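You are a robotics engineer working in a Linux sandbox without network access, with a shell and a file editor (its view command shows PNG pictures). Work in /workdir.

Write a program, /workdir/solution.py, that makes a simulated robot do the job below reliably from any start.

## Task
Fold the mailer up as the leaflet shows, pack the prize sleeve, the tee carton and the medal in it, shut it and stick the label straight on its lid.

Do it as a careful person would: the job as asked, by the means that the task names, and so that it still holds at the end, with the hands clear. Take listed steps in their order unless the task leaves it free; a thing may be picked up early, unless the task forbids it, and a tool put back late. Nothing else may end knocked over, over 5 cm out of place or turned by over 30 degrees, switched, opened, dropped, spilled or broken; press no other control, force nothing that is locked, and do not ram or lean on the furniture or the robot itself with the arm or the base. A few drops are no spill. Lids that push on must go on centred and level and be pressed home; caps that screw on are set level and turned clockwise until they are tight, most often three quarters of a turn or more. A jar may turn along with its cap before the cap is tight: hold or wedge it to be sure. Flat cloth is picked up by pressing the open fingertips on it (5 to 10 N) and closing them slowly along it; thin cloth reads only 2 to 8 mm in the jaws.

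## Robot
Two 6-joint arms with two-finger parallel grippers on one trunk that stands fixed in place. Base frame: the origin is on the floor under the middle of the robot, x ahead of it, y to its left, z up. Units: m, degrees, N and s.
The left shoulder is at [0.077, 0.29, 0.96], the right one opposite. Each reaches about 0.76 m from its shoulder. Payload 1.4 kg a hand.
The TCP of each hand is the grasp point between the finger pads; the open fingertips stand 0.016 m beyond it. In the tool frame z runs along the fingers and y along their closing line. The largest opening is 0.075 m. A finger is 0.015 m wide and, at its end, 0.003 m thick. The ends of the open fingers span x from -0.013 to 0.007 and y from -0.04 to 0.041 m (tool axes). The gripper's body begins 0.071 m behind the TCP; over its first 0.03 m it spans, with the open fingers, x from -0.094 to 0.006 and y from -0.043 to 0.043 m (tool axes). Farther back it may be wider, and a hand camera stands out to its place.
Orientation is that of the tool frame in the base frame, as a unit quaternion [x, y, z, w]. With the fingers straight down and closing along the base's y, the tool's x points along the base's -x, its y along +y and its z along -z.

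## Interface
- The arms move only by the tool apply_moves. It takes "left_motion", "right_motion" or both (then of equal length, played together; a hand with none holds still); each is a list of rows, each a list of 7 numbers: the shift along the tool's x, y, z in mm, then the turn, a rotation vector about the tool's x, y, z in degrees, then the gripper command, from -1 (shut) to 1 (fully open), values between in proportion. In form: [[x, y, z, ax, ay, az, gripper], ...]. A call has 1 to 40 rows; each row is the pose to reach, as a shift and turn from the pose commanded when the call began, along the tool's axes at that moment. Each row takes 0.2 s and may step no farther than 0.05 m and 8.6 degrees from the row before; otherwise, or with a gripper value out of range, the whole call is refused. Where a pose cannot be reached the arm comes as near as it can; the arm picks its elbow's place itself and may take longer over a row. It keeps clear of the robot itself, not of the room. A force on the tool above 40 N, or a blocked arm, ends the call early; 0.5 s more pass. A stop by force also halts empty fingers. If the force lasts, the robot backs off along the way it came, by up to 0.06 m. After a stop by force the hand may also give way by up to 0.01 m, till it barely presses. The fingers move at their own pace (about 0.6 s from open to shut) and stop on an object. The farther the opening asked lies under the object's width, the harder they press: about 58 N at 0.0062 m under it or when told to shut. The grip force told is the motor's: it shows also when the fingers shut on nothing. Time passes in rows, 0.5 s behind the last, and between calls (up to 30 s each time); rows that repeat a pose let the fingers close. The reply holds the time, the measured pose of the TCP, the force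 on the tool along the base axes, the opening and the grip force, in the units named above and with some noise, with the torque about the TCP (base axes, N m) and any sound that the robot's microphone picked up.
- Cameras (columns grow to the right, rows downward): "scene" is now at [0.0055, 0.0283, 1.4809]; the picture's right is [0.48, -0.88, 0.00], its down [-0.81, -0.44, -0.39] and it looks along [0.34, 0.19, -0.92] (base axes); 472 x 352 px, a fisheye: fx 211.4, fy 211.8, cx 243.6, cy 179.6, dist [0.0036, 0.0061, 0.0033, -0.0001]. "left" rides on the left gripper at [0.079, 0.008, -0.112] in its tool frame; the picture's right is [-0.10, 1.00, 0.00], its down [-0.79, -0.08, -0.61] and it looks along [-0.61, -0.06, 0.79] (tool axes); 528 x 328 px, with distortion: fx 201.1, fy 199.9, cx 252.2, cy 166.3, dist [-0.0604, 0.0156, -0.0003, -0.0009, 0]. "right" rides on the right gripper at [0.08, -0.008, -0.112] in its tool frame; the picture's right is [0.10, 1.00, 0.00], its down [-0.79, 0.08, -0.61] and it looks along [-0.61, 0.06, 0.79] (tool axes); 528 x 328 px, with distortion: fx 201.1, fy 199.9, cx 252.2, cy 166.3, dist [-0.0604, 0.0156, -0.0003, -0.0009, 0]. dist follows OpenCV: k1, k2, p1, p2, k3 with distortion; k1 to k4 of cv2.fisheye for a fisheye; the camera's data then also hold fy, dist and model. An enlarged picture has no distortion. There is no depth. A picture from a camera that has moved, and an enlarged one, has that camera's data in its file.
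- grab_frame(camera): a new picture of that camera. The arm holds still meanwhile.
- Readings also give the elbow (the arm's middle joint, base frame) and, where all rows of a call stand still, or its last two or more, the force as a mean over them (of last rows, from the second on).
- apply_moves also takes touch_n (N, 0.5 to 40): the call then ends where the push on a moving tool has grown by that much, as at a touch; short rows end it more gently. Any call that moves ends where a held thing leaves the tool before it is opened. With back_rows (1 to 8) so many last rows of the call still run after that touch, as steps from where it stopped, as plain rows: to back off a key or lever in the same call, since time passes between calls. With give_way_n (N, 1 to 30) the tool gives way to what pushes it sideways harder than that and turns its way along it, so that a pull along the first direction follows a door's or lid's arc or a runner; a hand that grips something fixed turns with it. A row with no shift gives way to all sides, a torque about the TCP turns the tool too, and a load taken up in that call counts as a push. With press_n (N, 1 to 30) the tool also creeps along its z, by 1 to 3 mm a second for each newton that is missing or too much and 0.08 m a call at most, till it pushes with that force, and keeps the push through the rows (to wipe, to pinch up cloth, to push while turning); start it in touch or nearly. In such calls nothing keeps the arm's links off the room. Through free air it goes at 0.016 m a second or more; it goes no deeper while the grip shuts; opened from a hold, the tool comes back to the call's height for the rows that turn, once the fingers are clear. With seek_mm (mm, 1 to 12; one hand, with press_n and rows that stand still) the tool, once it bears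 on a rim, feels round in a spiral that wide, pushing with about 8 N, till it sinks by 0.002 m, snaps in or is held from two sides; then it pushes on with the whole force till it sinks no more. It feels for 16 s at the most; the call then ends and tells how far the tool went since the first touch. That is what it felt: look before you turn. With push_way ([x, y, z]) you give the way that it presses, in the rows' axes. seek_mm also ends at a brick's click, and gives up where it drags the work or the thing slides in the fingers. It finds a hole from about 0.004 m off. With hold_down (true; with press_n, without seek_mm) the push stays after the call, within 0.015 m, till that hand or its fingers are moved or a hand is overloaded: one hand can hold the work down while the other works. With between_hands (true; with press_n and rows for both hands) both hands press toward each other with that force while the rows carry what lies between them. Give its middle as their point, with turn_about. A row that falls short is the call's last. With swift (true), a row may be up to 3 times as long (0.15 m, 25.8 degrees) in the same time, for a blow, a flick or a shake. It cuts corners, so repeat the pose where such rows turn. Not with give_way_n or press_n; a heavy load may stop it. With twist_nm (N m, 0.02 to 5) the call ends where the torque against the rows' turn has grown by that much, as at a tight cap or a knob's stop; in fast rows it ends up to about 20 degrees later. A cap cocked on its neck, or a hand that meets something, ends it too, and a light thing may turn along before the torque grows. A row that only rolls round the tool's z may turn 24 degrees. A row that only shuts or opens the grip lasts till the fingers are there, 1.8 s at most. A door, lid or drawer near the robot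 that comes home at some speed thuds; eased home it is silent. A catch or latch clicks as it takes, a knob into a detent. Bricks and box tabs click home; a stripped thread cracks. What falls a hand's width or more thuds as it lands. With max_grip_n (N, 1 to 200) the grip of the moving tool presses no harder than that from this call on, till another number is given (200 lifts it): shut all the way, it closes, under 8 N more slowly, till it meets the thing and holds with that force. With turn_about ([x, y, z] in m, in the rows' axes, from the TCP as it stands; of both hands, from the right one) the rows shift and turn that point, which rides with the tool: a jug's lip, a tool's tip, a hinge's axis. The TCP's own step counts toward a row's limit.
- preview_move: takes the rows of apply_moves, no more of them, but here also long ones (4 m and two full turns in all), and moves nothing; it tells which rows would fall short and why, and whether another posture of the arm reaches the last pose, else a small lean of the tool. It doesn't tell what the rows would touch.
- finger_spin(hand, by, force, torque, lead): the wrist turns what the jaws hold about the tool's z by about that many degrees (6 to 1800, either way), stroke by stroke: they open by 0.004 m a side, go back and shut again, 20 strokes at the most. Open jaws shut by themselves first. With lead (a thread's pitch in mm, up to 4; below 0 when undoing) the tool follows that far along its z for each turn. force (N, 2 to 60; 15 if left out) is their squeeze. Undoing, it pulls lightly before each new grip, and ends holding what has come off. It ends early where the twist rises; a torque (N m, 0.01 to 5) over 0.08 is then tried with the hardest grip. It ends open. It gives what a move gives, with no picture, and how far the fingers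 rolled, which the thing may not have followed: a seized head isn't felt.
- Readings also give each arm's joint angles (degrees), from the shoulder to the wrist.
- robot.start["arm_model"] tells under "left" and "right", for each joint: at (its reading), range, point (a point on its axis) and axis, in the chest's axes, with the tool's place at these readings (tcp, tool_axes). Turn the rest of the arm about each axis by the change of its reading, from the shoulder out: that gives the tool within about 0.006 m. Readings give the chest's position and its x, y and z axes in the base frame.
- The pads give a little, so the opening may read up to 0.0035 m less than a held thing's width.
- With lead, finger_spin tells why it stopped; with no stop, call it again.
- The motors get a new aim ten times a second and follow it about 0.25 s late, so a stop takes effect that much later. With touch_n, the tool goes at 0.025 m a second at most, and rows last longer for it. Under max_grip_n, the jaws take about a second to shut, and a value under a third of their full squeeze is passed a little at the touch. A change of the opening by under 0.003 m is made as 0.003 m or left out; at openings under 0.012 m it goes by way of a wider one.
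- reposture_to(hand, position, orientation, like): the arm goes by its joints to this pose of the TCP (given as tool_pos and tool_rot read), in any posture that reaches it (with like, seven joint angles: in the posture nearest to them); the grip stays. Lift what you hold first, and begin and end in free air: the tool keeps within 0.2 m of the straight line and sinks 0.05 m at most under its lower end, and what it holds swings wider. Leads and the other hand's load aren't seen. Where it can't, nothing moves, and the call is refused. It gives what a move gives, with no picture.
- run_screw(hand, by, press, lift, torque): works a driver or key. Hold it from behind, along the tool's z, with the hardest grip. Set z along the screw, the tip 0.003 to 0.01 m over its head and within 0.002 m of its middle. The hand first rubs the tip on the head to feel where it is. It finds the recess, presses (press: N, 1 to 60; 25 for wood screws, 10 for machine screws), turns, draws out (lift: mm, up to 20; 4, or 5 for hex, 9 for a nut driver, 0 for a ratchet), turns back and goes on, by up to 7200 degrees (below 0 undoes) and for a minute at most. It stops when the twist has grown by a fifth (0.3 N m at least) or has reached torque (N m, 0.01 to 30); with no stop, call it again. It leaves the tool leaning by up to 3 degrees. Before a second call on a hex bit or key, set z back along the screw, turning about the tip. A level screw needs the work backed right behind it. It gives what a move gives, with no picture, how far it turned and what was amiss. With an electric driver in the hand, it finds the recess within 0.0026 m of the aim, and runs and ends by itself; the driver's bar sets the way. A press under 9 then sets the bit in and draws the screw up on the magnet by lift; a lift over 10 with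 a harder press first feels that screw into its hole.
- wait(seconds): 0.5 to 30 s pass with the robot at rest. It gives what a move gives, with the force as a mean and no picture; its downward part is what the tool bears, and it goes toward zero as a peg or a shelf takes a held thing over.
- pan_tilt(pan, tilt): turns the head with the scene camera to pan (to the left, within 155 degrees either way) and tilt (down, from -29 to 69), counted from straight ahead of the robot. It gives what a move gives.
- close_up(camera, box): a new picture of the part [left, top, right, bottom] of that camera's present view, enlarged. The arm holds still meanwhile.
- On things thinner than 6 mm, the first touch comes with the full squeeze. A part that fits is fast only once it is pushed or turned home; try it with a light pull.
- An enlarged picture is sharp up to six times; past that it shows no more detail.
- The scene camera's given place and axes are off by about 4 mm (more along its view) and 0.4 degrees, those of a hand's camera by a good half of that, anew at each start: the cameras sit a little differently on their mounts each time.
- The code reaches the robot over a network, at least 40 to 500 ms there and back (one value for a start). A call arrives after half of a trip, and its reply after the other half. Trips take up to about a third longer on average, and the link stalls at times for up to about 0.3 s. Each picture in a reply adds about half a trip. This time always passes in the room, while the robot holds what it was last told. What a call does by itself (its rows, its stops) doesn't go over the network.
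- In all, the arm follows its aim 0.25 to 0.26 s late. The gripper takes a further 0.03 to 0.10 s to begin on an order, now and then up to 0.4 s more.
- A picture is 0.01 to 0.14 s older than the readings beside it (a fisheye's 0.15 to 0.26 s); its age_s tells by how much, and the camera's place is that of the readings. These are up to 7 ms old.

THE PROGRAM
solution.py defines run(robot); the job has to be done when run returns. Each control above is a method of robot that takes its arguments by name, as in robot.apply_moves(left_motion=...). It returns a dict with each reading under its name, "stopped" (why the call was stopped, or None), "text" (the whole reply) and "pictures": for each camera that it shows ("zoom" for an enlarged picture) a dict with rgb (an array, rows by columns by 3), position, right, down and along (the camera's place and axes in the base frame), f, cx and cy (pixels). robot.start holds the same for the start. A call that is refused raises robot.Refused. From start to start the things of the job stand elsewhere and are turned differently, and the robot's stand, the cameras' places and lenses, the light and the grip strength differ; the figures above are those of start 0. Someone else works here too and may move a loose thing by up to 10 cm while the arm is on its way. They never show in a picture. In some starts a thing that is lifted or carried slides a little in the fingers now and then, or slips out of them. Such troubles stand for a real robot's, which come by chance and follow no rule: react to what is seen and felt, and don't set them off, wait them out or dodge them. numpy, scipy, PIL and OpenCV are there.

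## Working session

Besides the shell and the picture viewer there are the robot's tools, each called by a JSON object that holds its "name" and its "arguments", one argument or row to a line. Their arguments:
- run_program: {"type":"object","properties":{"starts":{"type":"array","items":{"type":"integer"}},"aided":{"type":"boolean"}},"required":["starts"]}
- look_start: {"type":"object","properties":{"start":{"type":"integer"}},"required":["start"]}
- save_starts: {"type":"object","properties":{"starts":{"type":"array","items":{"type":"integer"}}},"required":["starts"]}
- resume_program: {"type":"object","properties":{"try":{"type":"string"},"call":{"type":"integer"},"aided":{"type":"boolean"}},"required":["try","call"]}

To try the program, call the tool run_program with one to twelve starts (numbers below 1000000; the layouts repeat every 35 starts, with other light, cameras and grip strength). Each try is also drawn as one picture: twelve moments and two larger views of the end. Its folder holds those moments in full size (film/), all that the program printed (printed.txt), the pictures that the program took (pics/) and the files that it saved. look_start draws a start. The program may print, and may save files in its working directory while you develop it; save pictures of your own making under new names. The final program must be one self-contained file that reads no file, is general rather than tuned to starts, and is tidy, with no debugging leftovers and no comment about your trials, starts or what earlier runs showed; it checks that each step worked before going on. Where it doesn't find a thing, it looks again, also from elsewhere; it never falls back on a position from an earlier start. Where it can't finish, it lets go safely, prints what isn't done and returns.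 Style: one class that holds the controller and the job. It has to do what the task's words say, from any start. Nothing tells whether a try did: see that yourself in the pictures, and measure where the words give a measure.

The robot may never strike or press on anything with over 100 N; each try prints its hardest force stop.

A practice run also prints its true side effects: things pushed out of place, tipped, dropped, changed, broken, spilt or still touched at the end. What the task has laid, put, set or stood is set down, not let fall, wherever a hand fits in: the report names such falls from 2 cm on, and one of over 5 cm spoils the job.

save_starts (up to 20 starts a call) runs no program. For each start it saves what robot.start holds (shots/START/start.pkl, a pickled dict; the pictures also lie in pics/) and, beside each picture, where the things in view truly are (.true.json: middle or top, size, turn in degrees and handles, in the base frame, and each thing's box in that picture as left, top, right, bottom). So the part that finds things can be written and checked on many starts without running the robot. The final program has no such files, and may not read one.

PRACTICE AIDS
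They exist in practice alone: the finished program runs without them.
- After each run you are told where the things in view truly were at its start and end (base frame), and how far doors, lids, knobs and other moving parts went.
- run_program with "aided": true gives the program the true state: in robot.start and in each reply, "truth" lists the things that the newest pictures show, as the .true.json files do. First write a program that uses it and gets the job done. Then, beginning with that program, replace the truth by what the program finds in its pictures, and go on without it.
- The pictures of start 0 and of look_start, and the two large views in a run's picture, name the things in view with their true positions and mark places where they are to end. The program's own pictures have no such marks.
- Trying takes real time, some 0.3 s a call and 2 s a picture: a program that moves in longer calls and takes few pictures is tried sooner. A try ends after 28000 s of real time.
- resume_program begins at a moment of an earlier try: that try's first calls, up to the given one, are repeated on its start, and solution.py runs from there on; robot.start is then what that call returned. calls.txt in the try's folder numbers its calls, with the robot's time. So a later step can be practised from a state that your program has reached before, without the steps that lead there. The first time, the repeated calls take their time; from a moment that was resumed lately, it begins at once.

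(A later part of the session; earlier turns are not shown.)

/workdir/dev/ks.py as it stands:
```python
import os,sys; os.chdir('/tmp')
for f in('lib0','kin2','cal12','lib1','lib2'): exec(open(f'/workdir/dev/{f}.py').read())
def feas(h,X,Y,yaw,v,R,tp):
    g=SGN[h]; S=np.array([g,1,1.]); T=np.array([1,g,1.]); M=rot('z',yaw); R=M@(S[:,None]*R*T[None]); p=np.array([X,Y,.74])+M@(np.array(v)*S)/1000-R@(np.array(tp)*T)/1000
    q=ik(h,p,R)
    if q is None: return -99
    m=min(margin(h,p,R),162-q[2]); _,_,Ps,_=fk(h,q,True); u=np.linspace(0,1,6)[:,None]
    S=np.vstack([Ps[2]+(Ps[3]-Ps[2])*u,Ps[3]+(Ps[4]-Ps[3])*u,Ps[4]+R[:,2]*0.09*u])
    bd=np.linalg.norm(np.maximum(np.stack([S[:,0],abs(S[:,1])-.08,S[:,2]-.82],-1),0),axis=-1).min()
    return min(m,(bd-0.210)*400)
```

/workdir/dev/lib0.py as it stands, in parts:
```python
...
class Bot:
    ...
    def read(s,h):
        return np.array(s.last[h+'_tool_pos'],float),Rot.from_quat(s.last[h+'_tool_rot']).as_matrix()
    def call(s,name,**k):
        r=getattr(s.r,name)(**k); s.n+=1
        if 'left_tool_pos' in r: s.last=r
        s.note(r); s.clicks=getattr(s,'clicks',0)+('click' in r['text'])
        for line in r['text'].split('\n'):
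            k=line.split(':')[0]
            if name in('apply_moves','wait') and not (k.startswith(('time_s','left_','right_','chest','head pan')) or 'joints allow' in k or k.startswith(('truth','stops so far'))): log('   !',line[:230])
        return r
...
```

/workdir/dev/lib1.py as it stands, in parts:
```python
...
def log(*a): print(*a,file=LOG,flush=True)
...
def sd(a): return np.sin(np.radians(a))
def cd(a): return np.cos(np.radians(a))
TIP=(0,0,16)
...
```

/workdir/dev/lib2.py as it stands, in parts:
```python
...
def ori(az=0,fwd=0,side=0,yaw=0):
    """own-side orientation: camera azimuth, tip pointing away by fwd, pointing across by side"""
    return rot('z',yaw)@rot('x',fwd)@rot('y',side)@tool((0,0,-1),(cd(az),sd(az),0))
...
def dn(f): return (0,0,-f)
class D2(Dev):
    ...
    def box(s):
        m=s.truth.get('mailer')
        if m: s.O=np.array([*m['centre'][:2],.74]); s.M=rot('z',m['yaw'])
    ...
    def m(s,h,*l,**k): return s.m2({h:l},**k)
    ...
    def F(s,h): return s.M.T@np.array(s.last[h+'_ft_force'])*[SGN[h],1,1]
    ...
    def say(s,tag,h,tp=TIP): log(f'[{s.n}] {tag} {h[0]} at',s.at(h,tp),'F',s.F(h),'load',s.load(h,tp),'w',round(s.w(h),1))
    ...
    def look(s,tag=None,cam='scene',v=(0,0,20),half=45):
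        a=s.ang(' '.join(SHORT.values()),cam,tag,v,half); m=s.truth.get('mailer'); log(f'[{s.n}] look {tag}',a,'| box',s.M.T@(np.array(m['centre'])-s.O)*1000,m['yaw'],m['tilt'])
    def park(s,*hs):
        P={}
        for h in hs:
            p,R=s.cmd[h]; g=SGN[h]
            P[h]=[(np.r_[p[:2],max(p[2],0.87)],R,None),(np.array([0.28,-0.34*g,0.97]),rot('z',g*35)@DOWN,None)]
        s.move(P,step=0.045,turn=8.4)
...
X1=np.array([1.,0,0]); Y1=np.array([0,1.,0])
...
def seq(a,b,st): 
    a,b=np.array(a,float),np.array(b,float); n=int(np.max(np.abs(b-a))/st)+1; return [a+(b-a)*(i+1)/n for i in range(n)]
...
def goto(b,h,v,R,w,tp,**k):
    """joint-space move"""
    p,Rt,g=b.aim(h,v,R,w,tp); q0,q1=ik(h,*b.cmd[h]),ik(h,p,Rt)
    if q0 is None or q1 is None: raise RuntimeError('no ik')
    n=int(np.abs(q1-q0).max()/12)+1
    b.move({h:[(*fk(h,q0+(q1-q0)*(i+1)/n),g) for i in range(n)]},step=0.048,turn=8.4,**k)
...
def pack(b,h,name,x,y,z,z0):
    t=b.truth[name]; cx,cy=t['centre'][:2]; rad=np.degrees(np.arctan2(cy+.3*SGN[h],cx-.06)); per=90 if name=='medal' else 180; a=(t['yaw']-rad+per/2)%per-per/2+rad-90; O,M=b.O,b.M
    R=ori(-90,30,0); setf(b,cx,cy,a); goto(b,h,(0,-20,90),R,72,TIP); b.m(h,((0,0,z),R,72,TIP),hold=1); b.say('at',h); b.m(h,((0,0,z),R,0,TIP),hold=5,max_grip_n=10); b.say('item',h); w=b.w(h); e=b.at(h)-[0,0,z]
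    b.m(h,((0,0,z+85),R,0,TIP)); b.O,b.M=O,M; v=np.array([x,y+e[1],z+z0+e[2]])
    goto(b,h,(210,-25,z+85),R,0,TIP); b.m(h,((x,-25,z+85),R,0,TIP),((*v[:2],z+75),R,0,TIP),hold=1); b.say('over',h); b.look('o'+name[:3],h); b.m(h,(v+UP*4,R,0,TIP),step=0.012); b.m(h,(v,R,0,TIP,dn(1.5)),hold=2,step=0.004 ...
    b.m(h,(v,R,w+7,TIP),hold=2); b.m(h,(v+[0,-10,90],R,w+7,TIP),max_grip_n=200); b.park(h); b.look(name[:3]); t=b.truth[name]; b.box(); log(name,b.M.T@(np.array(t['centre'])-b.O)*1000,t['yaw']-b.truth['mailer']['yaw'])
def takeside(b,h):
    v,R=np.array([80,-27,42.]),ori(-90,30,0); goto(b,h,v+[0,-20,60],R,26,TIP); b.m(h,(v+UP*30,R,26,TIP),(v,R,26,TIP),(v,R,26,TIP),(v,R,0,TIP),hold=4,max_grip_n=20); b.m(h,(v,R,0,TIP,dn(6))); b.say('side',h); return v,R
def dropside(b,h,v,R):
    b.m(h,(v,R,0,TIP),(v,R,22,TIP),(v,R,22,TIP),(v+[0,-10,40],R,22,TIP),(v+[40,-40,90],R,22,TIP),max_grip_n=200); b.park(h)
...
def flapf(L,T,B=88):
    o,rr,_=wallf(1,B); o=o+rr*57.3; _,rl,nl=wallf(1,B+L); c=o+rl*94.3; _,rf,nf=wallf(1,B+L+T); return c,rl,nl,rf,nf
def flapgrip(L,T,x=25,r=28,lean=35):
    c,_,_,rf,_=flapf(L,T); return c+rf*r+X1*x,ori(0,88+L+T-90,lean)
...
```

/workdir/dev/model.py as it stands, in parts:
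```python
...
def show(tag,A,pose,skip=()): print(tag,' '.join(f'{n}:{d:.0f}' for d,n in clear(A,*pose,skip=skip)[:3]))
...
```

View /workdir/t.png

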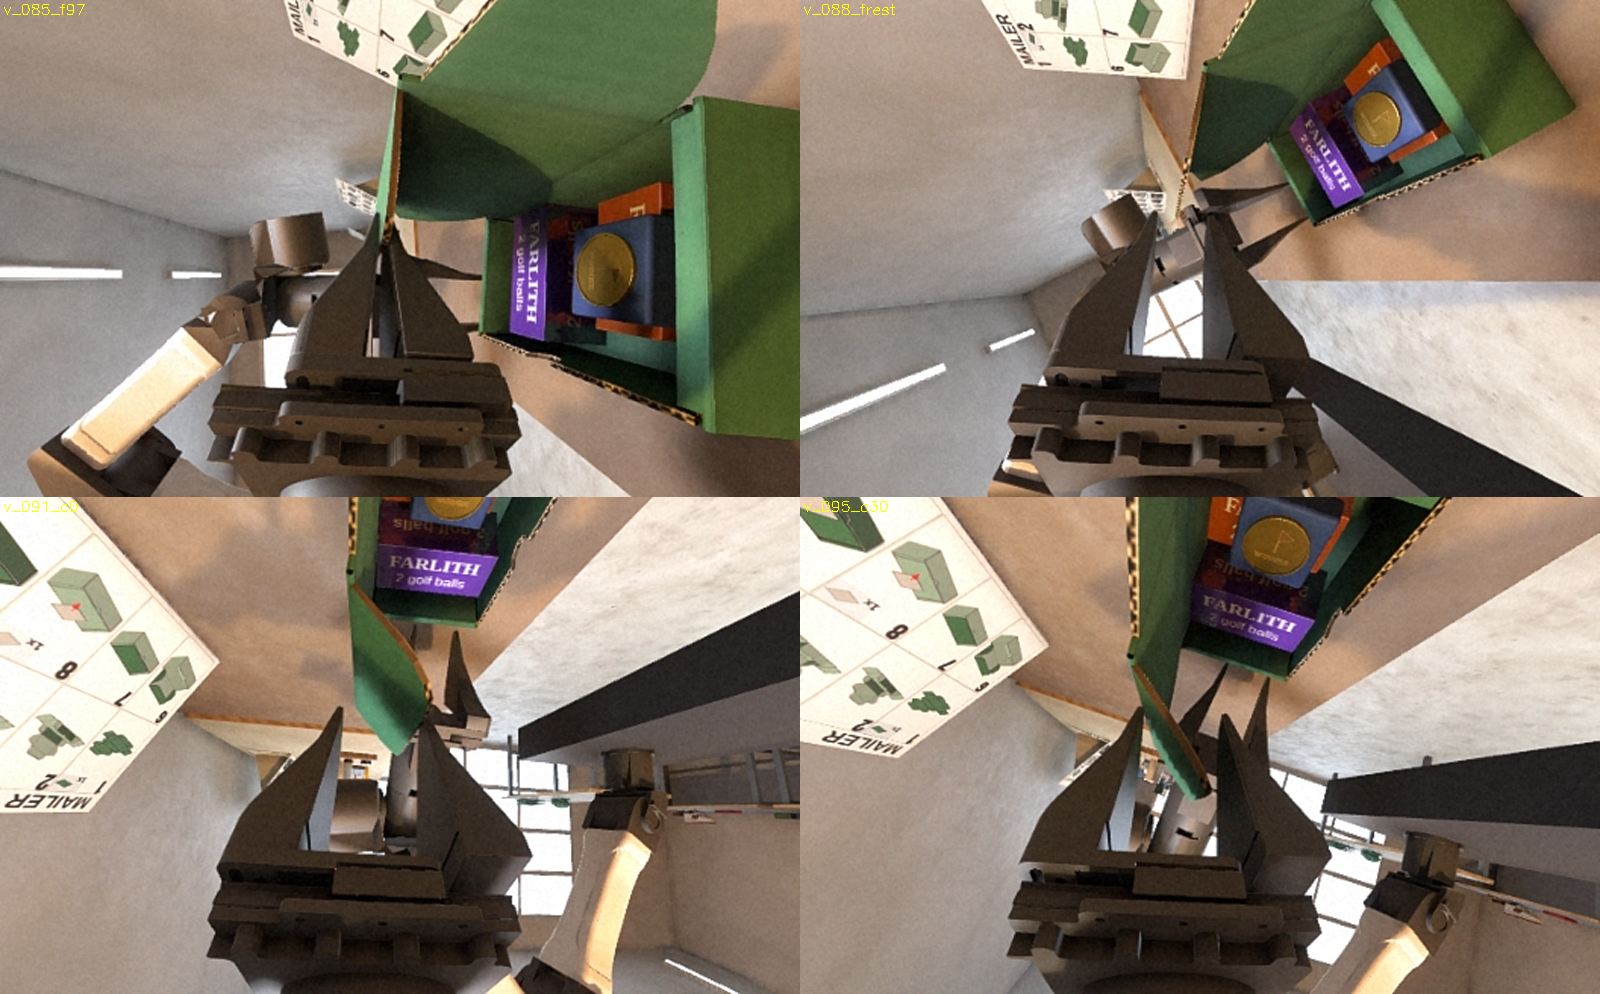

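```bash
cd /workdir; cat >> dev/lib2.py <<'E'

def wingpose(ph,f,e=38,z=108,w=None):
    w=24+e*sd(max(ph,90)) if w is None else w; y0=50-7*max(cd(ph),0)*min(f/2.5,1); t=np.interp(ph,[60,120],[-3,0])
    return np.array([72+e*cd(ph)+1.4*sd(ph),y0-e*sd(ph)+1.4*cd(ph)-t,z]),ori(0,0,45),w,(-13,w/2,16),(-f*sd(ph),-f*cd(ph),0)
def foldwing(b,h,w=8):
    o=OTHER[h]; v,Rv=takeside(b,o); k=wingpose(-35,0,44)
    goto(b,h,k[0]+(60,-30,30),*k[1:4]); b.m(h,(k[0]+(45,0,15),*k[1:4]),k,hold=1); b.look('w0',h)
    for a0,a1 in((-20,40),(40,90),(90,130)):
        b.m(h,*[wingpose(a,np.interp(a,[-20,10,100,130],[0,2.5,2.5,2])) for a in seq(a0,a1,8)],hold=1); k=wingpose(a1,2.5); b.say('w',h,k[3]); log('   want',k[0]); b.look(f'w{a1}',h)
    pe=180-np.degrees(np.arcsin((w-2.7)/38))
    b.m(h,wingpose(132,1,w=36),*[wingpose(a,0,w=2.7+38*sd(a)) for a in seq(132,pe,8)],hold=3,max_grip_n=15); b.say('sq',h,(-13,w/2,16)); b.look('sq',h)
    b.m(h,wingpose(140,0,w=36),wingpose(120,0),wingpose(90,0),wingpose(60,0),max_grip_n=200); k=wingpose(60,0); b.m(h,(k[0]+(60,0,30),*k[1:4])); b.look('rest',h); b.park(h); dropside(b,o,v,Rv); b.look('wing'); b.box()
def preflap(b,h):
    G=lambda L,T:flapgrip(L,T,25,28,45); v,R=G(0,0); goto(b,h,v-R[:,2]*75-Y1*60,R,44,TIP); b.m(h,(v-R[:,2]*65,R,44,TIP),hold=1); b.m(h,(v,R,44,TIP),(v,R,44,TIP),(v,R,0,TIP),hold=2,max_grip_n=200); b.say('flap',h); b.look('fg',h)
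    if not 0.1<b.w(h)<5: return
    b.m(h,*[(*G(*k),0,TIP,dn(3)) for k in seq((0,0),(-7,95),6)],hold=2); b.say('flap',h); b.look('f97',h); b.call('wait',seconds=5)
    v,R=G(0,55); b.m(h,*[(*G(*k),0,TIP,dn(1)) for k in seq((-7,95),(0,55),6)],(v,R,24,TIP),(v,R,24,TIP),(v-R[:,2]*80,R,24,TIP),hold=1); b.look('frest',h); b.box(); return True
def flaptip(L,T,r,fw,w,F,x=22,lam=40):
    c,rl,nl,rf,nf=flapf(L,T,90); P=c+rf*r-nf*1.4; u=np.array([0,49,58.7])-P; u/=np.linalg.norm(u)
    return P+X1*x,ori(0,fw,lam),w,(7,w/2,16),u*F[0]+np.cross(u,X1)*F[1]
def close(b,h):
    k=flaptip(0,50,34,0,54,(0,0)); goto(b,h,k[0]+[60,-10,60],*k[1:4]); b.m(h,(k[0]+[10,12,50],*k[1:4]),(k[0]+[0,8,16],*k[1:4]),hold=1); b.m(h,k,hold=1,step=0.006); b.look('c0',h)
    K=[(0,50,0,54,0,0),(0,56,0,54,3,0),(4,90,0,54,3.5,0),(22,116,0,50,3.5,1),(26,120,0,35,2.5,1),(50,120,20,35,1.5,1.3),(67,120,36,35,0,2)]
    for k0,k1 in zip(K,K[1:]):
        b.m(h,*[flaptip(k[0],k[1],34,k[2],k[3],k[4:]) for k in seq(k0,k1,4)],hold=2); k=flaptip(*k1[:2],34,*k1[2:4],k1[4:]); b.say('c',h,k[3]); log('   want',k[0]); b.look(f'c{k1[0]}',h)
    R=k[1]
    def rear(L,w,f=2): c,rl,nl,_,_=flapf(L,0,90); return c-rl*32-nl*1.4+X1*22,R,w,(7,-w/2,16),dn(f)
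    b.m(h,rear(67,44),rear(67,54),rear(67,64),hold=2); b.look('rel',h)
    b.m(h,rear(72,64,3),rear(80,64,4),rear(90,64,5),hold=2,step=0.005); b.say('down',h,(7,-32,16)); b.look('down',h)
    b.m(h,rear(90,64,12),hold=3); b.say('press',h,(7,-32,16)); b.look('press',h); b.call('wait',seconds=5); k=rear(90,64,0); b.m(h,k,(k[0]+[20,0,70],*k[1:4])); b.look('off',h); b.park(h)
E
cat > dev/e44.py <<'E'
def run(robot):
    b=D2(robot); b.dz={'left':0,'right':-3}; o,h='left','right'; b.look(); b.box()
    pack(b,'left','prize sleeve',30,9,27,2.7); pack(b,'left','tee carton',-26,7,8,2.7); pack(b,'right','medal',22,7,8,20.7)
    foldwing(b,'left',14); foldwing(b,'right',10)
    if preflap(b,h): close(b,h)
    b.look('end')
E
sed -i "s/b.look('o'+name\[:3\],h); //; s/b.look(name\[:3\]); t=/b.look(); t=/" dev/lib2.py
dev/mk e44; python3 dev/dry.py 12 .42 .06 -89;  grep -E 'NO IK|LIMIT' /tmp/log.txt | head
cat > /tmp/q.py <<'E'
exec(open('/workdir/dev/model.py').read())
A=dict(F=90,B=90,Rfe=90,Lfe=90,Rbe=90,Lbe=90,Ro=90,Lo=90,Rt=85,Lt=85,Ri=95,Li=95)
for ph in(-14,20,60,90,130): show(ph,{**A,'Rw':ph},wingpose(ph,0)[:4])
for ph in(140,165): show(ph,{**A,'Rw':ph},wingpose(ph,0,w=2.7+38*sd(ph))[:4])
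A.update(Rw=95,Lw=95)
for k in [(0,50,0,54,0,0),(4,90,0,54,3.5,0),(22,116,0,50,3.5,1),(26,120,0,35,2.5,1),(50,120,20,35,1.5,1.3),(67,120,36,35,0,2)]:
    p=flaptip(k[0],k[1],34,k[2],k[3],k[4:]); show(k,{**A,'L':k[0],'T':k[1]},p[:4]); print(p[4])
R=p[1]
for L,w in((67,44),(67,64),(80,64),(90,64)):
    c,rl,nl,_,_=flapf(L,0,90); show((L,w),{**A,'L':L,'T':np.interp(L,[67,90],[103,90])},(c-rl*32-nl*1.4+X1*22,R,w,(7,-w/2,16)))
E
python3 /tmp/q.py
```

```text
call 91 right margin 4.1 [ 31.3  55.9  24.1  77.4  57.6 -52.6]
calls 116 time 183
-14 f-Rw:-5 f-L:41 f-T:49
20 f-Rw:-1 f-L:40 f-T:48
60 f-Rw:1 f-L:35 f-Ro:41
90 f-Rw:0 f-L:25 f-T:29
130 f-Rw:0 body-T:15 f-T:23
140 f-Rw:0 f-T:1 f-L:1
165 f-Rw:-0 f-T:1 f-L:1
(0, 50, 0, 54, 0, 0) f-T:-1 f-L:33 f-Rw:59
[ 0.  0. -0.]
(4, 90, 0, 54, 3.5, 0) f-T:1 f-L:19 f-Rw:45
[ 0.   1.4 -3.2]
(22, 116, 0, 50, 3.5, 1) f-T:1 f-L:14 f-Rw:34
[ 0.   1.7 -3.2]
(26, 120, 0, 35, 2.5, 1) f-L:0 f-T:1 f-Rw:26
[ 0.   1.1 -2.4]
(50, 120, 20, 35, 1.5, 1.3) f-L:-0 f-T:1 f-Rw:26
[ 0.   1.  -1.7]
(67, 120, 36, 35, 0, 2) f-L:-0 f-T:1 f-F:7
[ 0.  -0.1 -2. ]
(67, 44) f-T:-1 f-F:-1 f-L:0
(67, 64) f-L:0 f-F:9 f-T:12
(80, 64) f-L:0 f-F:14 f-T:16
(90, 64) f-L:1 f-F:15 f-T:18
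```

{"name": "resume_program", "arguments": {
  "try": "060_start12",
  "call": 354,
  "aided": true
}}

```text
start 12: the program ran to its end; ended at 852 s after 117 calls; force stops 0; side effects: none; picture: runs/062_start12/film.png
truly, at the start (base frame, m): mailer middle [0.384, 0.056, 0.741], turned -91.0 degrees; prize sleeve middle [0.609, 0.286, 0.761], turned -170.0 degrees; mailer inside top [0.388, 0.056, 0.743], turned -91.0 degrees; tee carton middle [0.455, 0.383, 0.749], turned 111.0 degrees; medal middle [0.355, -0.209, 0.749], turned -172.0 degrees; label middle [0.602, -0.17, 0.804], turned -97.0 degrees; mailer right front ear middle [0.307, -0.044, 0.741], turned to -0.0 degrees (shut 90.0, open 0.0); mailer right outer wall middle [0.383, -0.056, 0.741], turned to -0.0 degrees (shut 90.0, open 0.0); mailer right wall top middle [0.383, -0.088, 0.741], turned to -0.0 degrees (shut 90.0, open 0.0); mailer front wall middle [0.307, 0.057, 0.741], turned to 0.0 degrees (shut 90.0, open 0.0); mailer right inner wall middle [0.382, -0.119, 0.741], turned to -0.0 degrees (shut 90.0, open 0.0); mailer right back ear middle [0.459, -0.046, 0.741], turned to 0.0 degrees (shut 90.0, open 0.0); mailer left front ear middle [0.309, 0.158, 0.741], turned to -0.0 degrees (shut 90.0, open 0.0); mailer back wall middle [0.462, 0.055, 0.741], turned to -0.0 degrees (shut 90.0, open 0.0); mailer left outer wall middle [0.385, 0.168, 0.741], turned to -0.0 degrees (shut 90.0, open 0.0); mailer right lid wing middle [0.537, -0.038, 0.741], turned to 0.0 degrees (shut 90.0, open 0.0)
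truly, at the end (base frame, m): mailer middle [0.456, 0.071, 0.741], turned -86.0 degrees; prize sleeve middle [0.455, 0.105, 0.764], turned -175.0 degrees; tee carton middle [0.445, 0.408, 0.749], turned 117.0 degrees; label middle [0.602, -0.17, 0.804], turned -97.0 degrees; mailer left lid wing middle [0.448, 0.144, 0.809], turned to 88.0 degrees (shut 90.0, open 0.0); mailer left wall top middle [0.45, 0.151, 0.799], turned to 82.8 degrees (shut 90.0, open 0.0); mailer left outer wall middle [0.45, 0.155, 0.77], turned to 89.6 degrees (shut 90.0, open 0.0); mailer tuck flap middle [0.402, 0.068, 0.844], turned to 53.1 degrees (shut 90.0, open 0.0); mailer left inner wall middle [0.451, 0.148, 0.772], turned to 96.4 degrees (shut 90.0, open 0.0); mailer lid middle [0.464, 0.072, 0.825], turned to 54.2 degrees (shut 90.0, open 0.0); mailer front wall middle [0.407, 0.068, 0.77], turned to 90.9 degrees (shut 90.0, open 0.0); mailer back wall middle [0.504, 0.074, 0.77], turned to 91.3 degrees (shut 90.0, open 0.0); mailer right wall top middle [0.461, -0.009, 0.799], turned to 83.9 degrees (shut 90.0, open 0.0); mailer right lid wing middle [0.457, -0.001, 0.809], turned to 88.0 degrees (shut 90.0, open 0.0); mailer right front ear middle [0.434, -0.01, 0.768], turned to 89.4 degrees (shut 90.0, open 0.0); mailer right outer wall middle [0.461, -0.012, 0.77], turned to 89.5 degrees (shut 90.0, open 0.0)
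truly, parts that move: mailer right front ear turns from 90 (shut) to 0 (open) degrees: -0 at the start, -0 to 89.7 on the way, 89.4 at the end; mailer right outer wall turns from 90 (shut) to 0 (open) degrees: -0 at the start, -0 to 90.2 on the way, 89.5 at the end; mailer right wall top turns from 90 (shut) to 0 (open) degrees: -0 at the start, -0 to 84.8 on the way, 83.9 at the end; mailer front wall turns from 90 (shut) to 0 (open) degrees: 0 at the start, 0 to 91.4 on the way, 90.9 at the end; mailer right inner wall turns from 90 (shut) to 0 (open) degrees: -0 at the start, -0 to 96 on the way, 95.3 at the end; mailer right back ear turns from 90 (shut) to 0 (open) degrees: 0 at the start, 0 to 0 on the way, 0 at the end; mailer left front ear turns from 90 (shut) to 0 (open) degrees: -0 at the start, -0 to 89.8 on the way, 89.4 at the end; mailer back wall turns from 90 (shut) to 0 (open) degrees: -0 at the start, -0 to 91.4 on the way, 91.3 at the end
```

```bash
cd /workdir; dev/lg 5 400 | sed -E 's/ (F|Lo|Lt|Li|Lfe|Lbe|Ro|Rt|Ri|Rfe|Rbe)=[0-9.]+//g' | cut -c1-200 | tail -n +20
```

```text
medal [26. -0. 12.] -90.0
[42] side r at [ 80.3 -26.7  42.3] F [-1.5  0.4  6.6] load [-0.   0.  -5.9] w 9.0
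[45] look w0 B=89.3 Lw=-14.0 | box [-1.  0.  1.] -90.0 0
[46] w l at [101.1  21.5 105.9] F [ 1.6  2.6 -0.9] load [-1.4 -1.3  0.1] w 61.9
   want [102.   24.3 108. ]
[47] look w40 Lw=32.9 | box [-1. -1.  2.] -89.0 1
[48] w l at [ 71.8  15.5 108.2] F [ 2.6  1.9 -0.5] load [-2.1 -0.   0.1] w 62.1
   want [ 73.4  13.5 108. ]
[49] look w90 L=2.4 Lw=82.4 | box [-1. -1.  2.] -89.0 0
[50] w l at [ 48.4  22.2 109.6] F [ 2.6 -0.6 -0.5] load [-1.5  1.  -0. ] w 53.2
   want [ 48.6  20.  108. ]
[51] look w130 L=-2.1 Lw=124.7 | box [-0. -1.  2.] -89.0 0
[52] sq l at [ 39.7  33.1 106.5] F [1.4 1.4 0.6] load [-1.   0.8 -0.2] w 21.3
[53] look sq Lw=145.9 | box [0. 0. 2.] -89.0 0
[56] look rest B=90.2 Lw=78.9 | box [0. 0. 1.] -89.0 0
[60] look wing Lw=78.9 | box [0. 0. 1.] -89.0 0
[63] side l at [ 78.8 -27.4  43.7] F [0.6 0.2 7.4] load [-0.1  0.9 -7.8] w 9.2
[66] look w0 B=90.2 Lw=78.9 | box [ 1. -0.  1.] -89.0 0
[67] w r at [105.   22.  103.5] F [ 1.5  2.  -0.6] load [-2.6 -1.1 -0.3] w 61.5
   want [102.   24.3 108. ]
[68] look w40 Lw=78.9 Rw=30.1 | box [ 2. -1.  2.] -89.0 0
[69] w r at [ 74.   16.2 107.5] F [2.7 0.2 0.2] load [-2.5 -0.5 -0.3] w 61.6
   want [ 73.4  13.5 108. ]
[70] look w90 L=2.3 Lw=78.9 Rw=78.9 | box [ 2. -1.  2.] -89.0 1
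[71] w r at [ 52.1  25.1 109.6] F [ 2.6 -2.4  0.1] load [-2.4  0.6 -0.6] w 52.6
   want [ 48.6  20.  108. ]
[72] look w130 L=-2.1 Lw=78.9 Rw=120.3 | box [0. 1. 2.] -88.0 0
[73] sq r at [ 40.5  38.  106.4] F [ 0.1  1.7 -0.3] load [-1.5  0.7 -0.8] w 20.7
[74] look sq Lw=78.8 Rw=146.7 | box [0. 2. 2.] -88.0 0
[77] look rest B=90.0 Lw=78.8 Rw=79.4 | box [0. 2. 1.] -88.0 0
[81] look wing Lw=78.8 Rw=79.4 | box [-1.  1.  1.] -88.0 0
[84] flap r at [ 25.4  54.6 185.2] F [-1.2  0.8  1.8] load [-0.3  0.1 -0.9] w 1.9
[85] look fg B=89.9 L=-3.3 Lw=78.8 Rw=79.4 | box [0. 1. 2.] -88.0 0
[86] flap r at [ 24.5  36.2 150.6] F [ 0.3 -1.1  3.4] load [-0.   0.4 -2.4] w 1.9
[87] look f97 B=89.7 T=92.2 Lw=78.8 Rw=79.4 | box [1. 1. 8.] -88.0 8
[90] look frest B=89.6 T=53.1 Lw=78.8 Rw=79.4 | box [-1.6 11.1  1. ] -88.0 0
NO IK right [505.1  30.3 982.7]
NO IK right [500.8  40.1 948.7]
   ! right hand out of reach, approached as far as the arm can: row 2 (row 2: joint 4 at its end (1 is at the shoulder); short by 0.026 m and 1.0 degrees)
[94] look c0 B=89.6 T=53.1 Lw=78.8 Rw=79.4 | box [0. 0. 1.] -88.0 0
[95] c r at [ 24.9  24.4 161.8] F [-0.6  1.7  1.1] load [ 0.4  0.1 -0.6] w 54.0
   want [ 22.   21.6 173.2]
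[96] look c0 B=90.0 L=4.2 T=57.7 Lw=78.8 Rw=79.4 | box [0. 0. 1.] -88.0 0
[97] c r at [ 23.1  24.3 150.2] F [-0.4  1.9  3.9] load [-0.  -0.3 -2.7] w 53.9
   want [ 22.    8.4 151.8]
[98] look c4 B=91.4 L=11.1 T=57.4 Lw=78.8 Rw=79.4 | box [0. 0. 1.] -88.0 0
[99] c r at [ 22.1  11.3 142.2] F [2.5 0.9 9.5] load [-2.6  0.8 -7.6] w 50.8
   want [ 22.  -10.1 121.8]
[100] look c22 B=91.3 L=20.2 T=53.1 Lw=78.8 Rw=79.4 | box [-0.1 -2.   1. ] -88.0 0
[101] c r at [ 19.2  -3.6 132.8] F [ 2.2 -0.5  7.7] load [-1.7  1.4 -6.5] w 35.2
   want [ 22.  -12.5 116.1]
[102] look c26 B=91.3 L=32.7 T=53.0 Lw=86.4 Rw=86.0 | box [-3.   1.1  1. ] -89.0 0
[103] c r at [ 19.9 -30.9  83.8] F [-1.4  0.1  1.5] load [ 0.7  1.  -0.8] w 35.1
   want [ 22.  -30.5  86.1]
[104] look c50 B=91.3 L=72.4 T=53.0 Lw=88.5 Rw=88.5 | box [-3.7  9.1  1. ] -87.0 0
[105] c r at [ 18.3 -36.3  62.5] F [ 0.8 -1.2  4.2] load [ 0.6  0.2 -1.7] w 34.9
   want [ 22.  -35.   61.6]
[106] look c67 B=91.3 L=85.1 T=47.6 Lw=88.8 Rw=88.8 | box [-3.7  9.1  1. ] -87.0 0
[108] look rel B=91.3 L=82.0 T=53.5 Lw=88.7 Rw=88.7 | box [-3.7  8.1  1. ] -87.0 0
[109] down r at [ 22.5 -15.8  59.3] F [ 1.7 -2.8  8.3] load [-0.9  1.6 -6. ] w 64.0
[110] look down B=91.3 L=85.3 T=54.2 Rw=88.8 | box [-6.6 12.2  1. ] -88.0 0
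[111] press r at [ 23.5 -18.8  55.3] F [ 1.5 -2.1 12.7] load [ -1.1   2.2 -13.1] w 64.3
[112] look press B=91.4 L=85.6 T=53.7 Rw=88.8 | box [-6.6 12.2  1. ] -88.0 0
[115] look off B=91.3 L=54.2 T=53.1 Lw=88.0 Rw=88.0 | box [-5.5 15.2  1. ] -86.0 0
[117] look end B=91.3 L=54.2 T=53.1 Lw=88.0 | box [-5.5 15.2  1. ] -86.0 0
```

View /workdir/t.png

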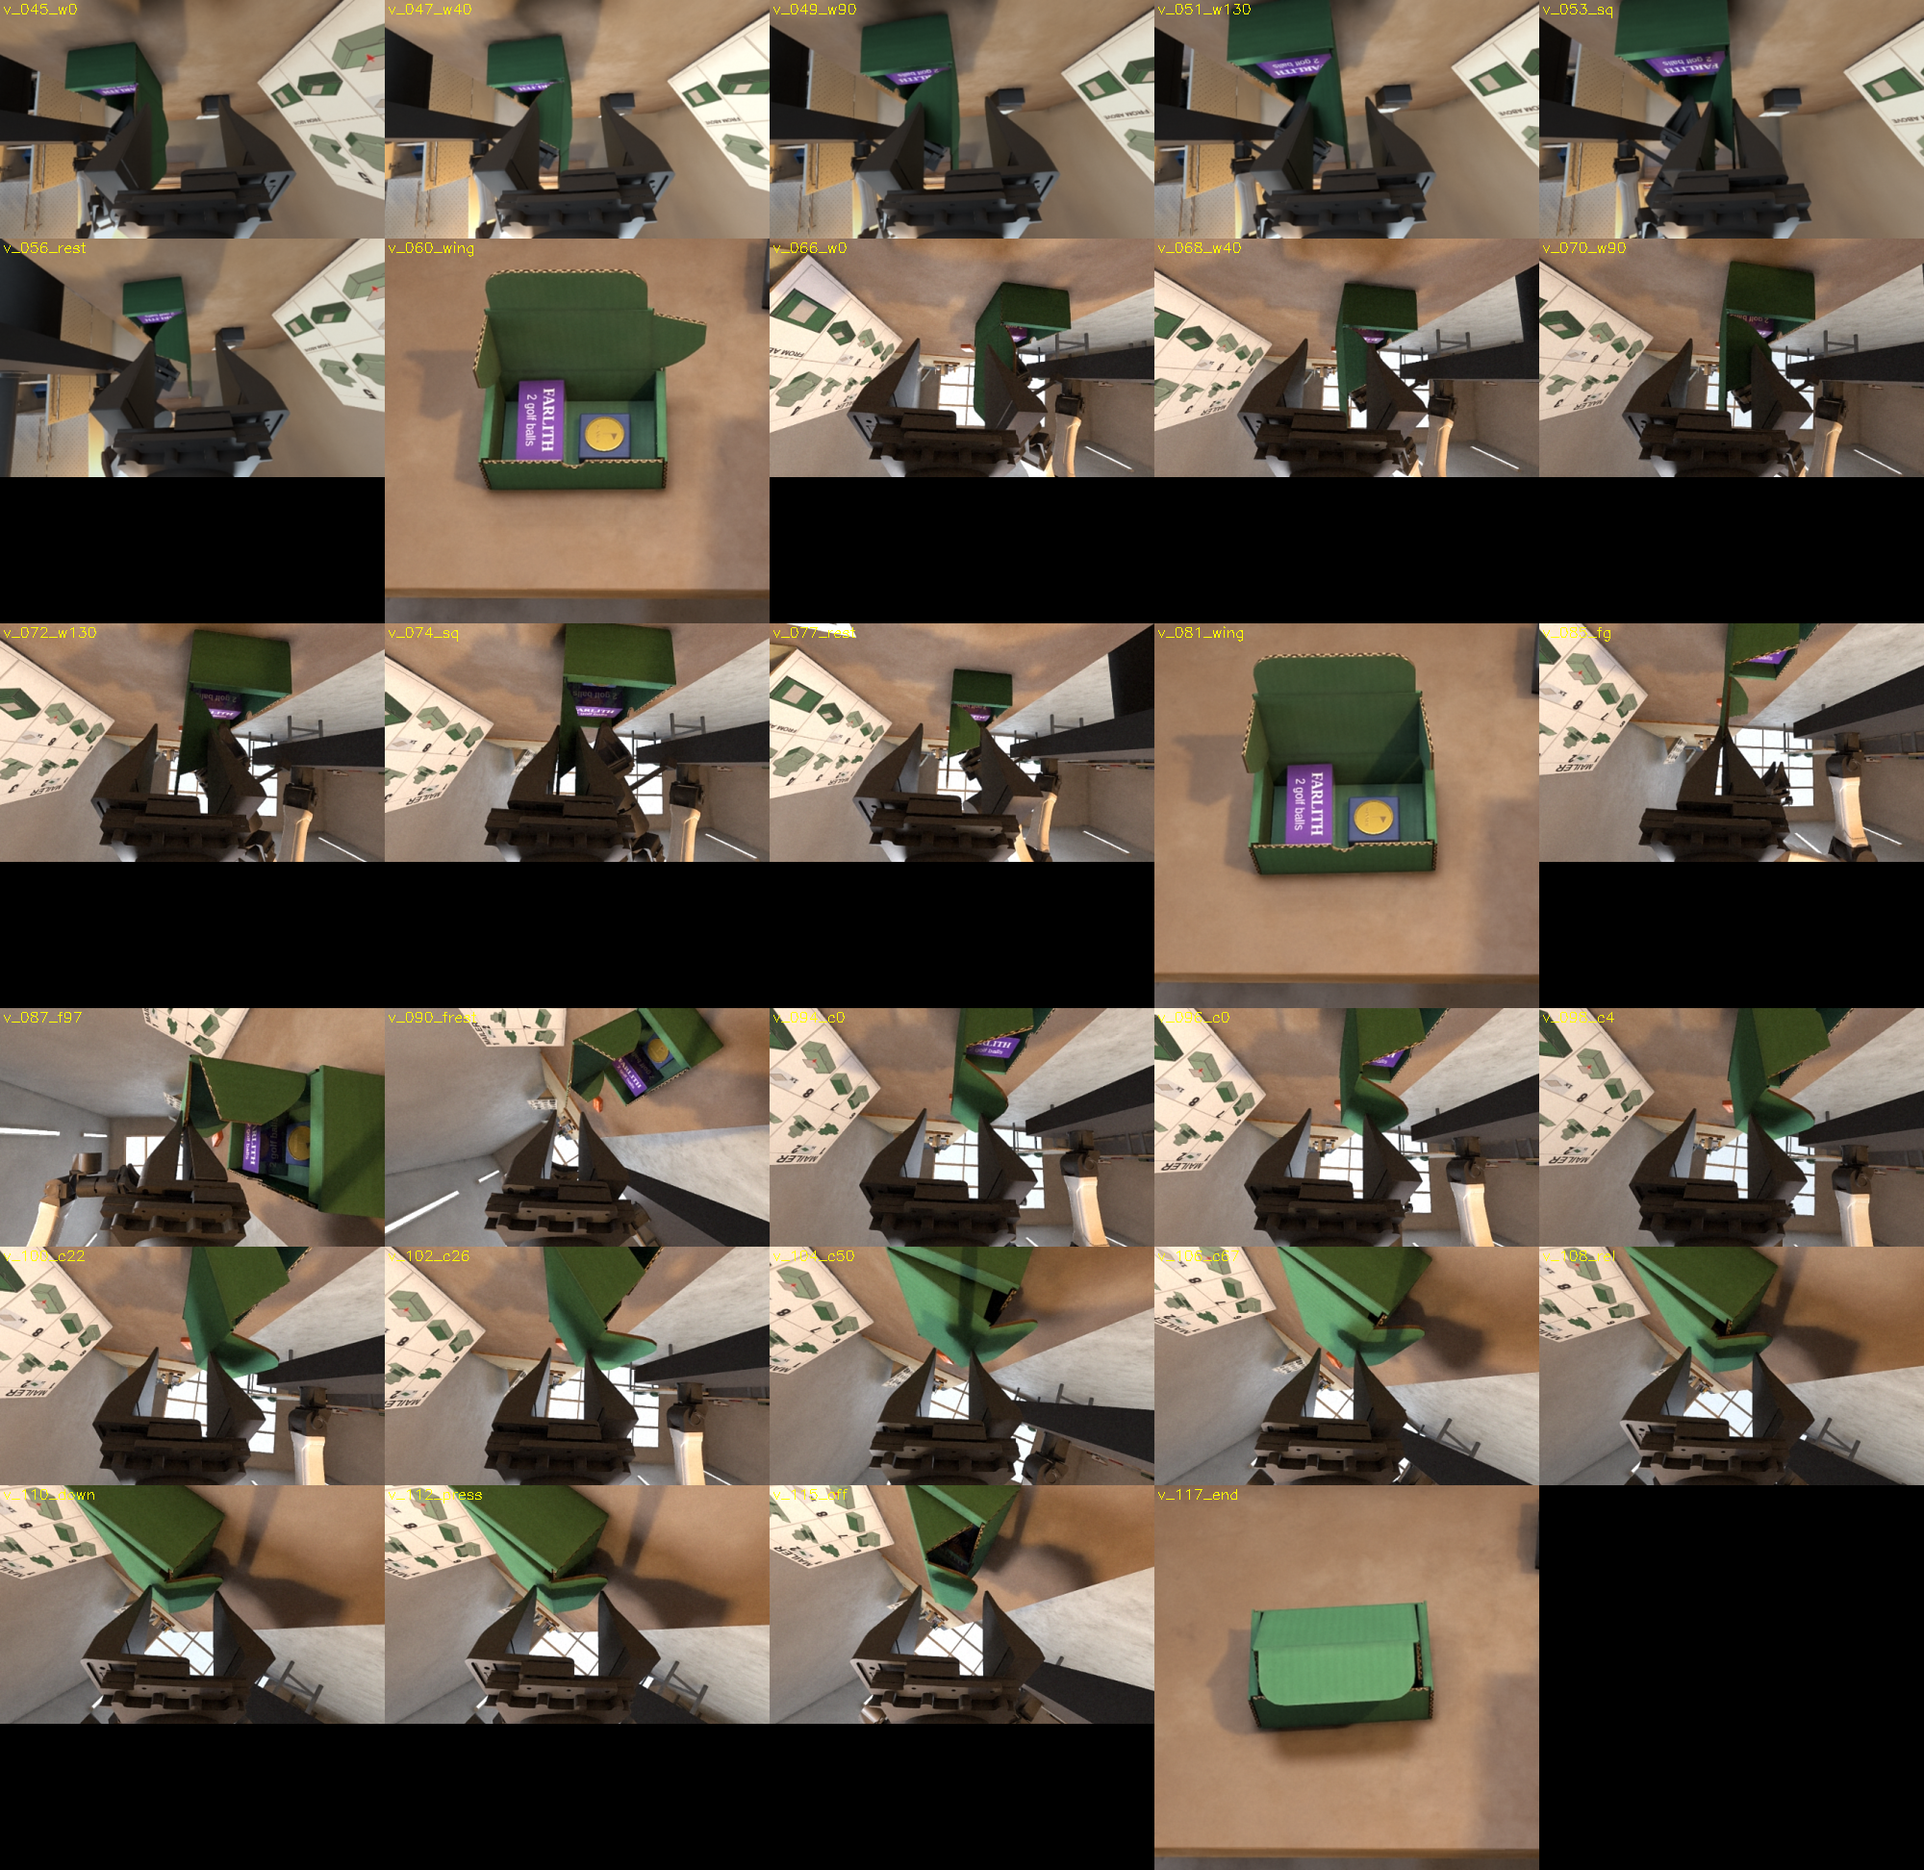

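```bash
cd /workdir; dev/lg | sed -E 's/ (F|Lo|Lt|Li|Lfe|Lbe|Ro|Rt|Ri|Rfe|Rbe)=[0-9.]+//g' | cut -c1-200 | head -20; sed -n '435,445p' runs/062_start12/calls.txt
```

```text
[2] look None Lw=-14.0 | box [0. 0. 1.] -89.0 0
[4] at l at [ 3.2 -1.1 32.3] F [-1.1 -1.5 -0.1] load [-0.4  1.5 -2.8] w 71.7
[5] item l at [ 3.4  2.  32.5] F [0.2 0.6 0.5] load [-0.4  1.  -2.2] w 42.1
[8] over l at [ 35.    8.  101.8] F [-0.1 -0.9 -0.7] load [-0.5  0.5 -0.5] w 42.1
[10] set l at [34.2  9.6 37.8] F [ 0.5 -0.9  1.4] load [-0.7  1.2 -3.4] w 42.1
[14] look None Lw=-14.0 | box [-0.9  7.   1. ] -90.0 0
prize sleeve [-33.   2.  24.] -88.0
[16] at l at [ 4.8 -5.1 14.4] F [-0.6 -0.4  0.6] load [ 0.3  1.6 -3.9] w 72.1
[17] item l at [ 5.  -4.7 14.5] F [-0.6  0.1 -0.3] load [ 0.2  1.5 -3.8] w 38.5
   ! stopped in row 3 (left hand): the held thing left the tool; the commanded pose is now the measured one
[21] over l at [-27.    0.9  84.6] F [ 3.7 -2.5  0.6] load [ 0.1  0.4 -0.9] w 0.8
[23] set l at [-25.6  -1.6  15.8] F [-0.7  0.3 -0.2] load [-0.   0.6 -1.9] w 0.8
[27] look None Lw=-14.0 | box [0. 0. 1.] -90.0 0
tee carton [-347.   17.    9.] 207.0
[29] at r at [-0.1  2.3  9.9] F [0.  0.  0.2] load [-0.   0.4 -1.3] w 71.8
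[30] item r at [-0.1 -0.   8. ] F [-0.4 -0.1 -0.2] load [ 0.  -0.2  0.1] w 49.3
[33] over r at [22.7  5.6 83.7] F [ 1.6 -1.3 -0.2] load [ 0.   0.1 -0.3] w 49.3
[35] set r at [25.6  2.3 22.9] F [ 0.2 -1.4 -0.3] load [-0.1  0.1 -0.3] w 49.3
[39] look None Lw=-14.0 | box [-1.  1.  1.] -90.0 0
medal [26. -0. 12.] -90.0
435 789.6 s close_up
436 792.5 s apply_moves
437 793.8 s apply_moves
438 796.4 s apply_moves
439 796.5 s grab_frame
440 800.9 s apply_moves
441 801.1 s grab_frame
442 806.8 s wait
443 810.1 s apply_moves
444 810.3 s grab_frame
445 812.9 s apply_moves
```

```bash
cd /workdir; cat >> dev/lib2.py <<'E'
def lidpush(b,h):
    def P(L,f=0,s=10): c,rl,nl,_,_=flapf(L,0,90); return c-rl*s-nl*(3 if L<40 else 1.4)+X1*22,ori(0,0,40),0,(7,0,16),nl*f
    k=P(-16); goto(b,h,k[0]+[95,-10,25],*k[1:4]); b.m(h,(k[0]+[60,0,10],*k[1:4]),k,hold=1); b.look('l0',h)
    for a0,a1 in((-16,15),(15,30),(30,66)):
        b.m(h,*[P(a,np.interp(a,[0,20],[0,1])) for a in seq(a0,a1,5)],hold=1); b.say('lid',h,(7,0,16)); log('   want',P(a1)[0]); b.look(f'l{a1}',h)
    k=P(30); b.m(h,P(45),k,(k[0]+[20,0,40],*k[1:4])); b.look('lrest',h); b.box()
def close(b,h):
    k=flaptip(38,50,38,10,56,(0,0)); b.m(h,(k[0]+[10,0,40],*k[1:4]),(k[0]+[0,0,12],*k[1:4]),hold=1); b.m(h,k,hold=1,step=0.006); b.say('c',h,k[3]); log('   want',k[0]); b.look('c0',h)
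    K=[(38,50,38,10,56,0,0),(46,62,38,10,56,.4,.6),(46,90,37,10,56,2,1),(45,118,35,15,50,3,1),(45,120,34,17,35,2,1),(67,120,34,36,35,0,1.5)]
    for k0,k1 in zip(K,K[1:]):
        b.m(h,*[flaptip(*k[:5],k[5:]) for k in seq(k0,k1,4)],hold=2); k=flaptip(*k1[:5],k1[5:]); b.say('c',h,k[3]); log('   want',k[0]); b.look(f'c{k1[0]}_{k1[1]}',h)
    R=k[1]
    def rear(L,w,f=1.5): c,rl,nl,_,_=flapf(L,0,90); return c-rl*32-nl*1.4+X1*22,R,w,(7,-w/2,16),dn(f)
    b.m(h,rear(67,44),rear(67,54),rear(67,64),hold=2); b.look('rel',h)
    b.m(h,rear(72,64,2),rear(80,64,3),rear(90,64,4),hold=2,step=0.005); b.say('down',h,(7,-32,16)); b.look('down',h)
    b.m(h,rear(90,64,12),hold=3); b.say('press',h,(7,-32,16)); b.look('press',h); b.call('wait',seconds=5); k=rear(90,64,0); b.m(h,k,(k[0]+[20,0,70],*k[1:4])); b.look('off',h); b.park(h)
E
cat > dev/e45.py <<'E'
def run(robot):
    import time; t0=time.time(); log(time.strftime('%X'))
    b=D2(robot); b.dz={'left':0,'right':-3}; o,h='left','right'; b.look(); b.box()
    if preflap(b,h): lidpush(b,h); close(b,h)
    b.look('end'); log(time.strftime('%X'),time.time()-t0,b.last['time_s']-robot.start['time_s'])
E
dev/mk e45; python3 dev/dry.py 12 .44 .06 -89;  grep -E 'NO IK|LIMIT' /tmp/log.txt | head
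```

```text
calls 46 time 63
```

{"name": "resume_program", "arguments": {
  "try": "062_start12",
  "call": 435,
  "aided": true
}}

```text
start 12: the program ran to its end; ended at 859 s after 46 calls; force stops 0; side effects: none; picture: runs/063_start12/film.png
truly, at the start (base frame, m): mailer middle [0.384, 0.056, 0.741], turned -91.0 degrees; prize sleeve middle [0.609, 0.286, 0.761], turned -170.0 degrees; mailer inside top [0.388, 0.056, 0.743], turned -91.0 degrees; tee carton middle [0.455, 0.383, 0.749], turned 111.0 degrees; medal middle [0.355, -0.209, 0.749], turned -172.0 degrees; label middle [0.602, -0.17, 0.804], turned -97.0 degrees; mailer right front ear middle [0.307, -0.044, 0.741], turned to -0.0 degrees (shut 90.0, open 0.0); mailer right outer wall middle [0.383, -0.056, 0.741], turned to -0.0 degrees (shut 90.0, open 0.0); mailer right wall top middle [0.383, -0.088, 0.741], turned to -0.0 degrees (shut 90.0, open 0.0); mailer front wall middle [0.307, 0.057, 0.741], turned to 0.0 degrees (shut 90.0, open 0.0); mailer right inner wall middle [0.382, -0.119, 0.741], turned to -0.0 degrees (shut 90.0, open 0.0); mailer right back ear middle [0.459, -0.046, 0.741], turned to 0.0 degrees (shut 90.0, open 0.0); mailer left front ear middle [0.309, 0.158, 0.741], turned to -0.0 degrees (shut 90.0, open 0.0); mailer back wall middle [0.462, 0.055, 0.741], turned to -0.0 degrees (shut 90.0, open 0.0); mailer left outer wall middle [0.385, 0.168, 0.741], turned to -0.0 degrees (shut 90.0, open 0.0); mailer right lid wing middle [0.537, -0.038, 0.741], turned to 0.0 degrees (shut 90.0, open 0.0)
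truly, at the end (base frame, m): mailer middle [0.391, 0.054, 0.741], turned -100.0 degrees; prize sleeve middle [0.399, 0.089, 0.764], turned 170.0 degrees; tee carton middle [0.445, 0.408, 0.749], turned 117.0 degrees; medal middle [0.387, 0.029, 0.752], turned 171.0 degrees; label middle [0.602, -0.17, 0.804], turned -97.0 degrees; mailer left lid wing middle [0.401, 0.126, 0.808], turned to 88.0 degrees (shut 90.0, open 0.0); mailer left wall top middle [0.405, 0.133, 0.799], turned to 82.8 degrees (shut 90.0, open 0.0); mailer tuck flap middle [0.336, 0.064, 0.848], turned to 42.0 degrees (shut 90.0, open 0.0); mailer left outer wall middle [0.406, 0.136, 0.77], turned to 89.6 degrees (shut 90.0, open 0.0); mailer left inner wall middle [0.405, 0.129, 0.772], turned to 96.4 degrees (shut 90.0, open 0.0); mailer lid middle [0.399, 0.053, 0.825], turned to 54.4 degrees (shut 90.0, open 0.0); mailer front wall middle [0.343, 0.063, 0.77], turned to 90.2 degrees (shut 90.0, open 0.0); mailer right wall top middle [0.376, -0.025, 0.799], turned to 83.9 degrees (shut 90.0, open 0.0); mailer right lid wing middle [0.374, -0.017, 0.808], turned to 88.0 degrees (shut 90.0, open 0.0); mailer right outer wall middle [0.375, -0.028, 0.77], turned to 89.5 degrees (shut 90.0, open 0.0); mailer right front ear middle [0.349, -0.019, 0.768], turned to 89.4 degrees (shut 90.0, open 0.0)
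truly, parts that move: mailer right front ear turns from 90 (shut) to 0 (open) degrees: -0 at the start, -0 to 89.4 on the way, 89.4 at the end; mailer right outer wall turns from 90 (shut) to 0 (open) degrees: -0 at the start, -0 to 89.5 on the way, 89.5 at the end; mailer right wall top turns from 90 (shut) to 0 (open) degrees: -0 at the start, -0 to 83.9 on the way, 83.9 at the end; mailer front wall turns from 90 (shut) to 0 (open) degrees: 0 at the start, 0 to 90.2 on the way, 90.2 at the end; mailer right inner wall turns from 90 (shut) to 0 (open) degrees: -0 at the start, -0 to 96 on the way, 95.3 at the end; mailer right back ear turns from 90 (shut) to 0 (open) degrees: 0 at the start, 0 to 0 on the way, 0 at the end; mailer left front ear turns from 90 (shut) to 0 (open) degrees: -0 at the start, -0 to 89.4 on the way, 89.4 at the end; mailer back wall turns from 90 (shut) to 0 (open) degrees: -0 at the start, -0 to 91.3 on the way, 91.2 at the end
```

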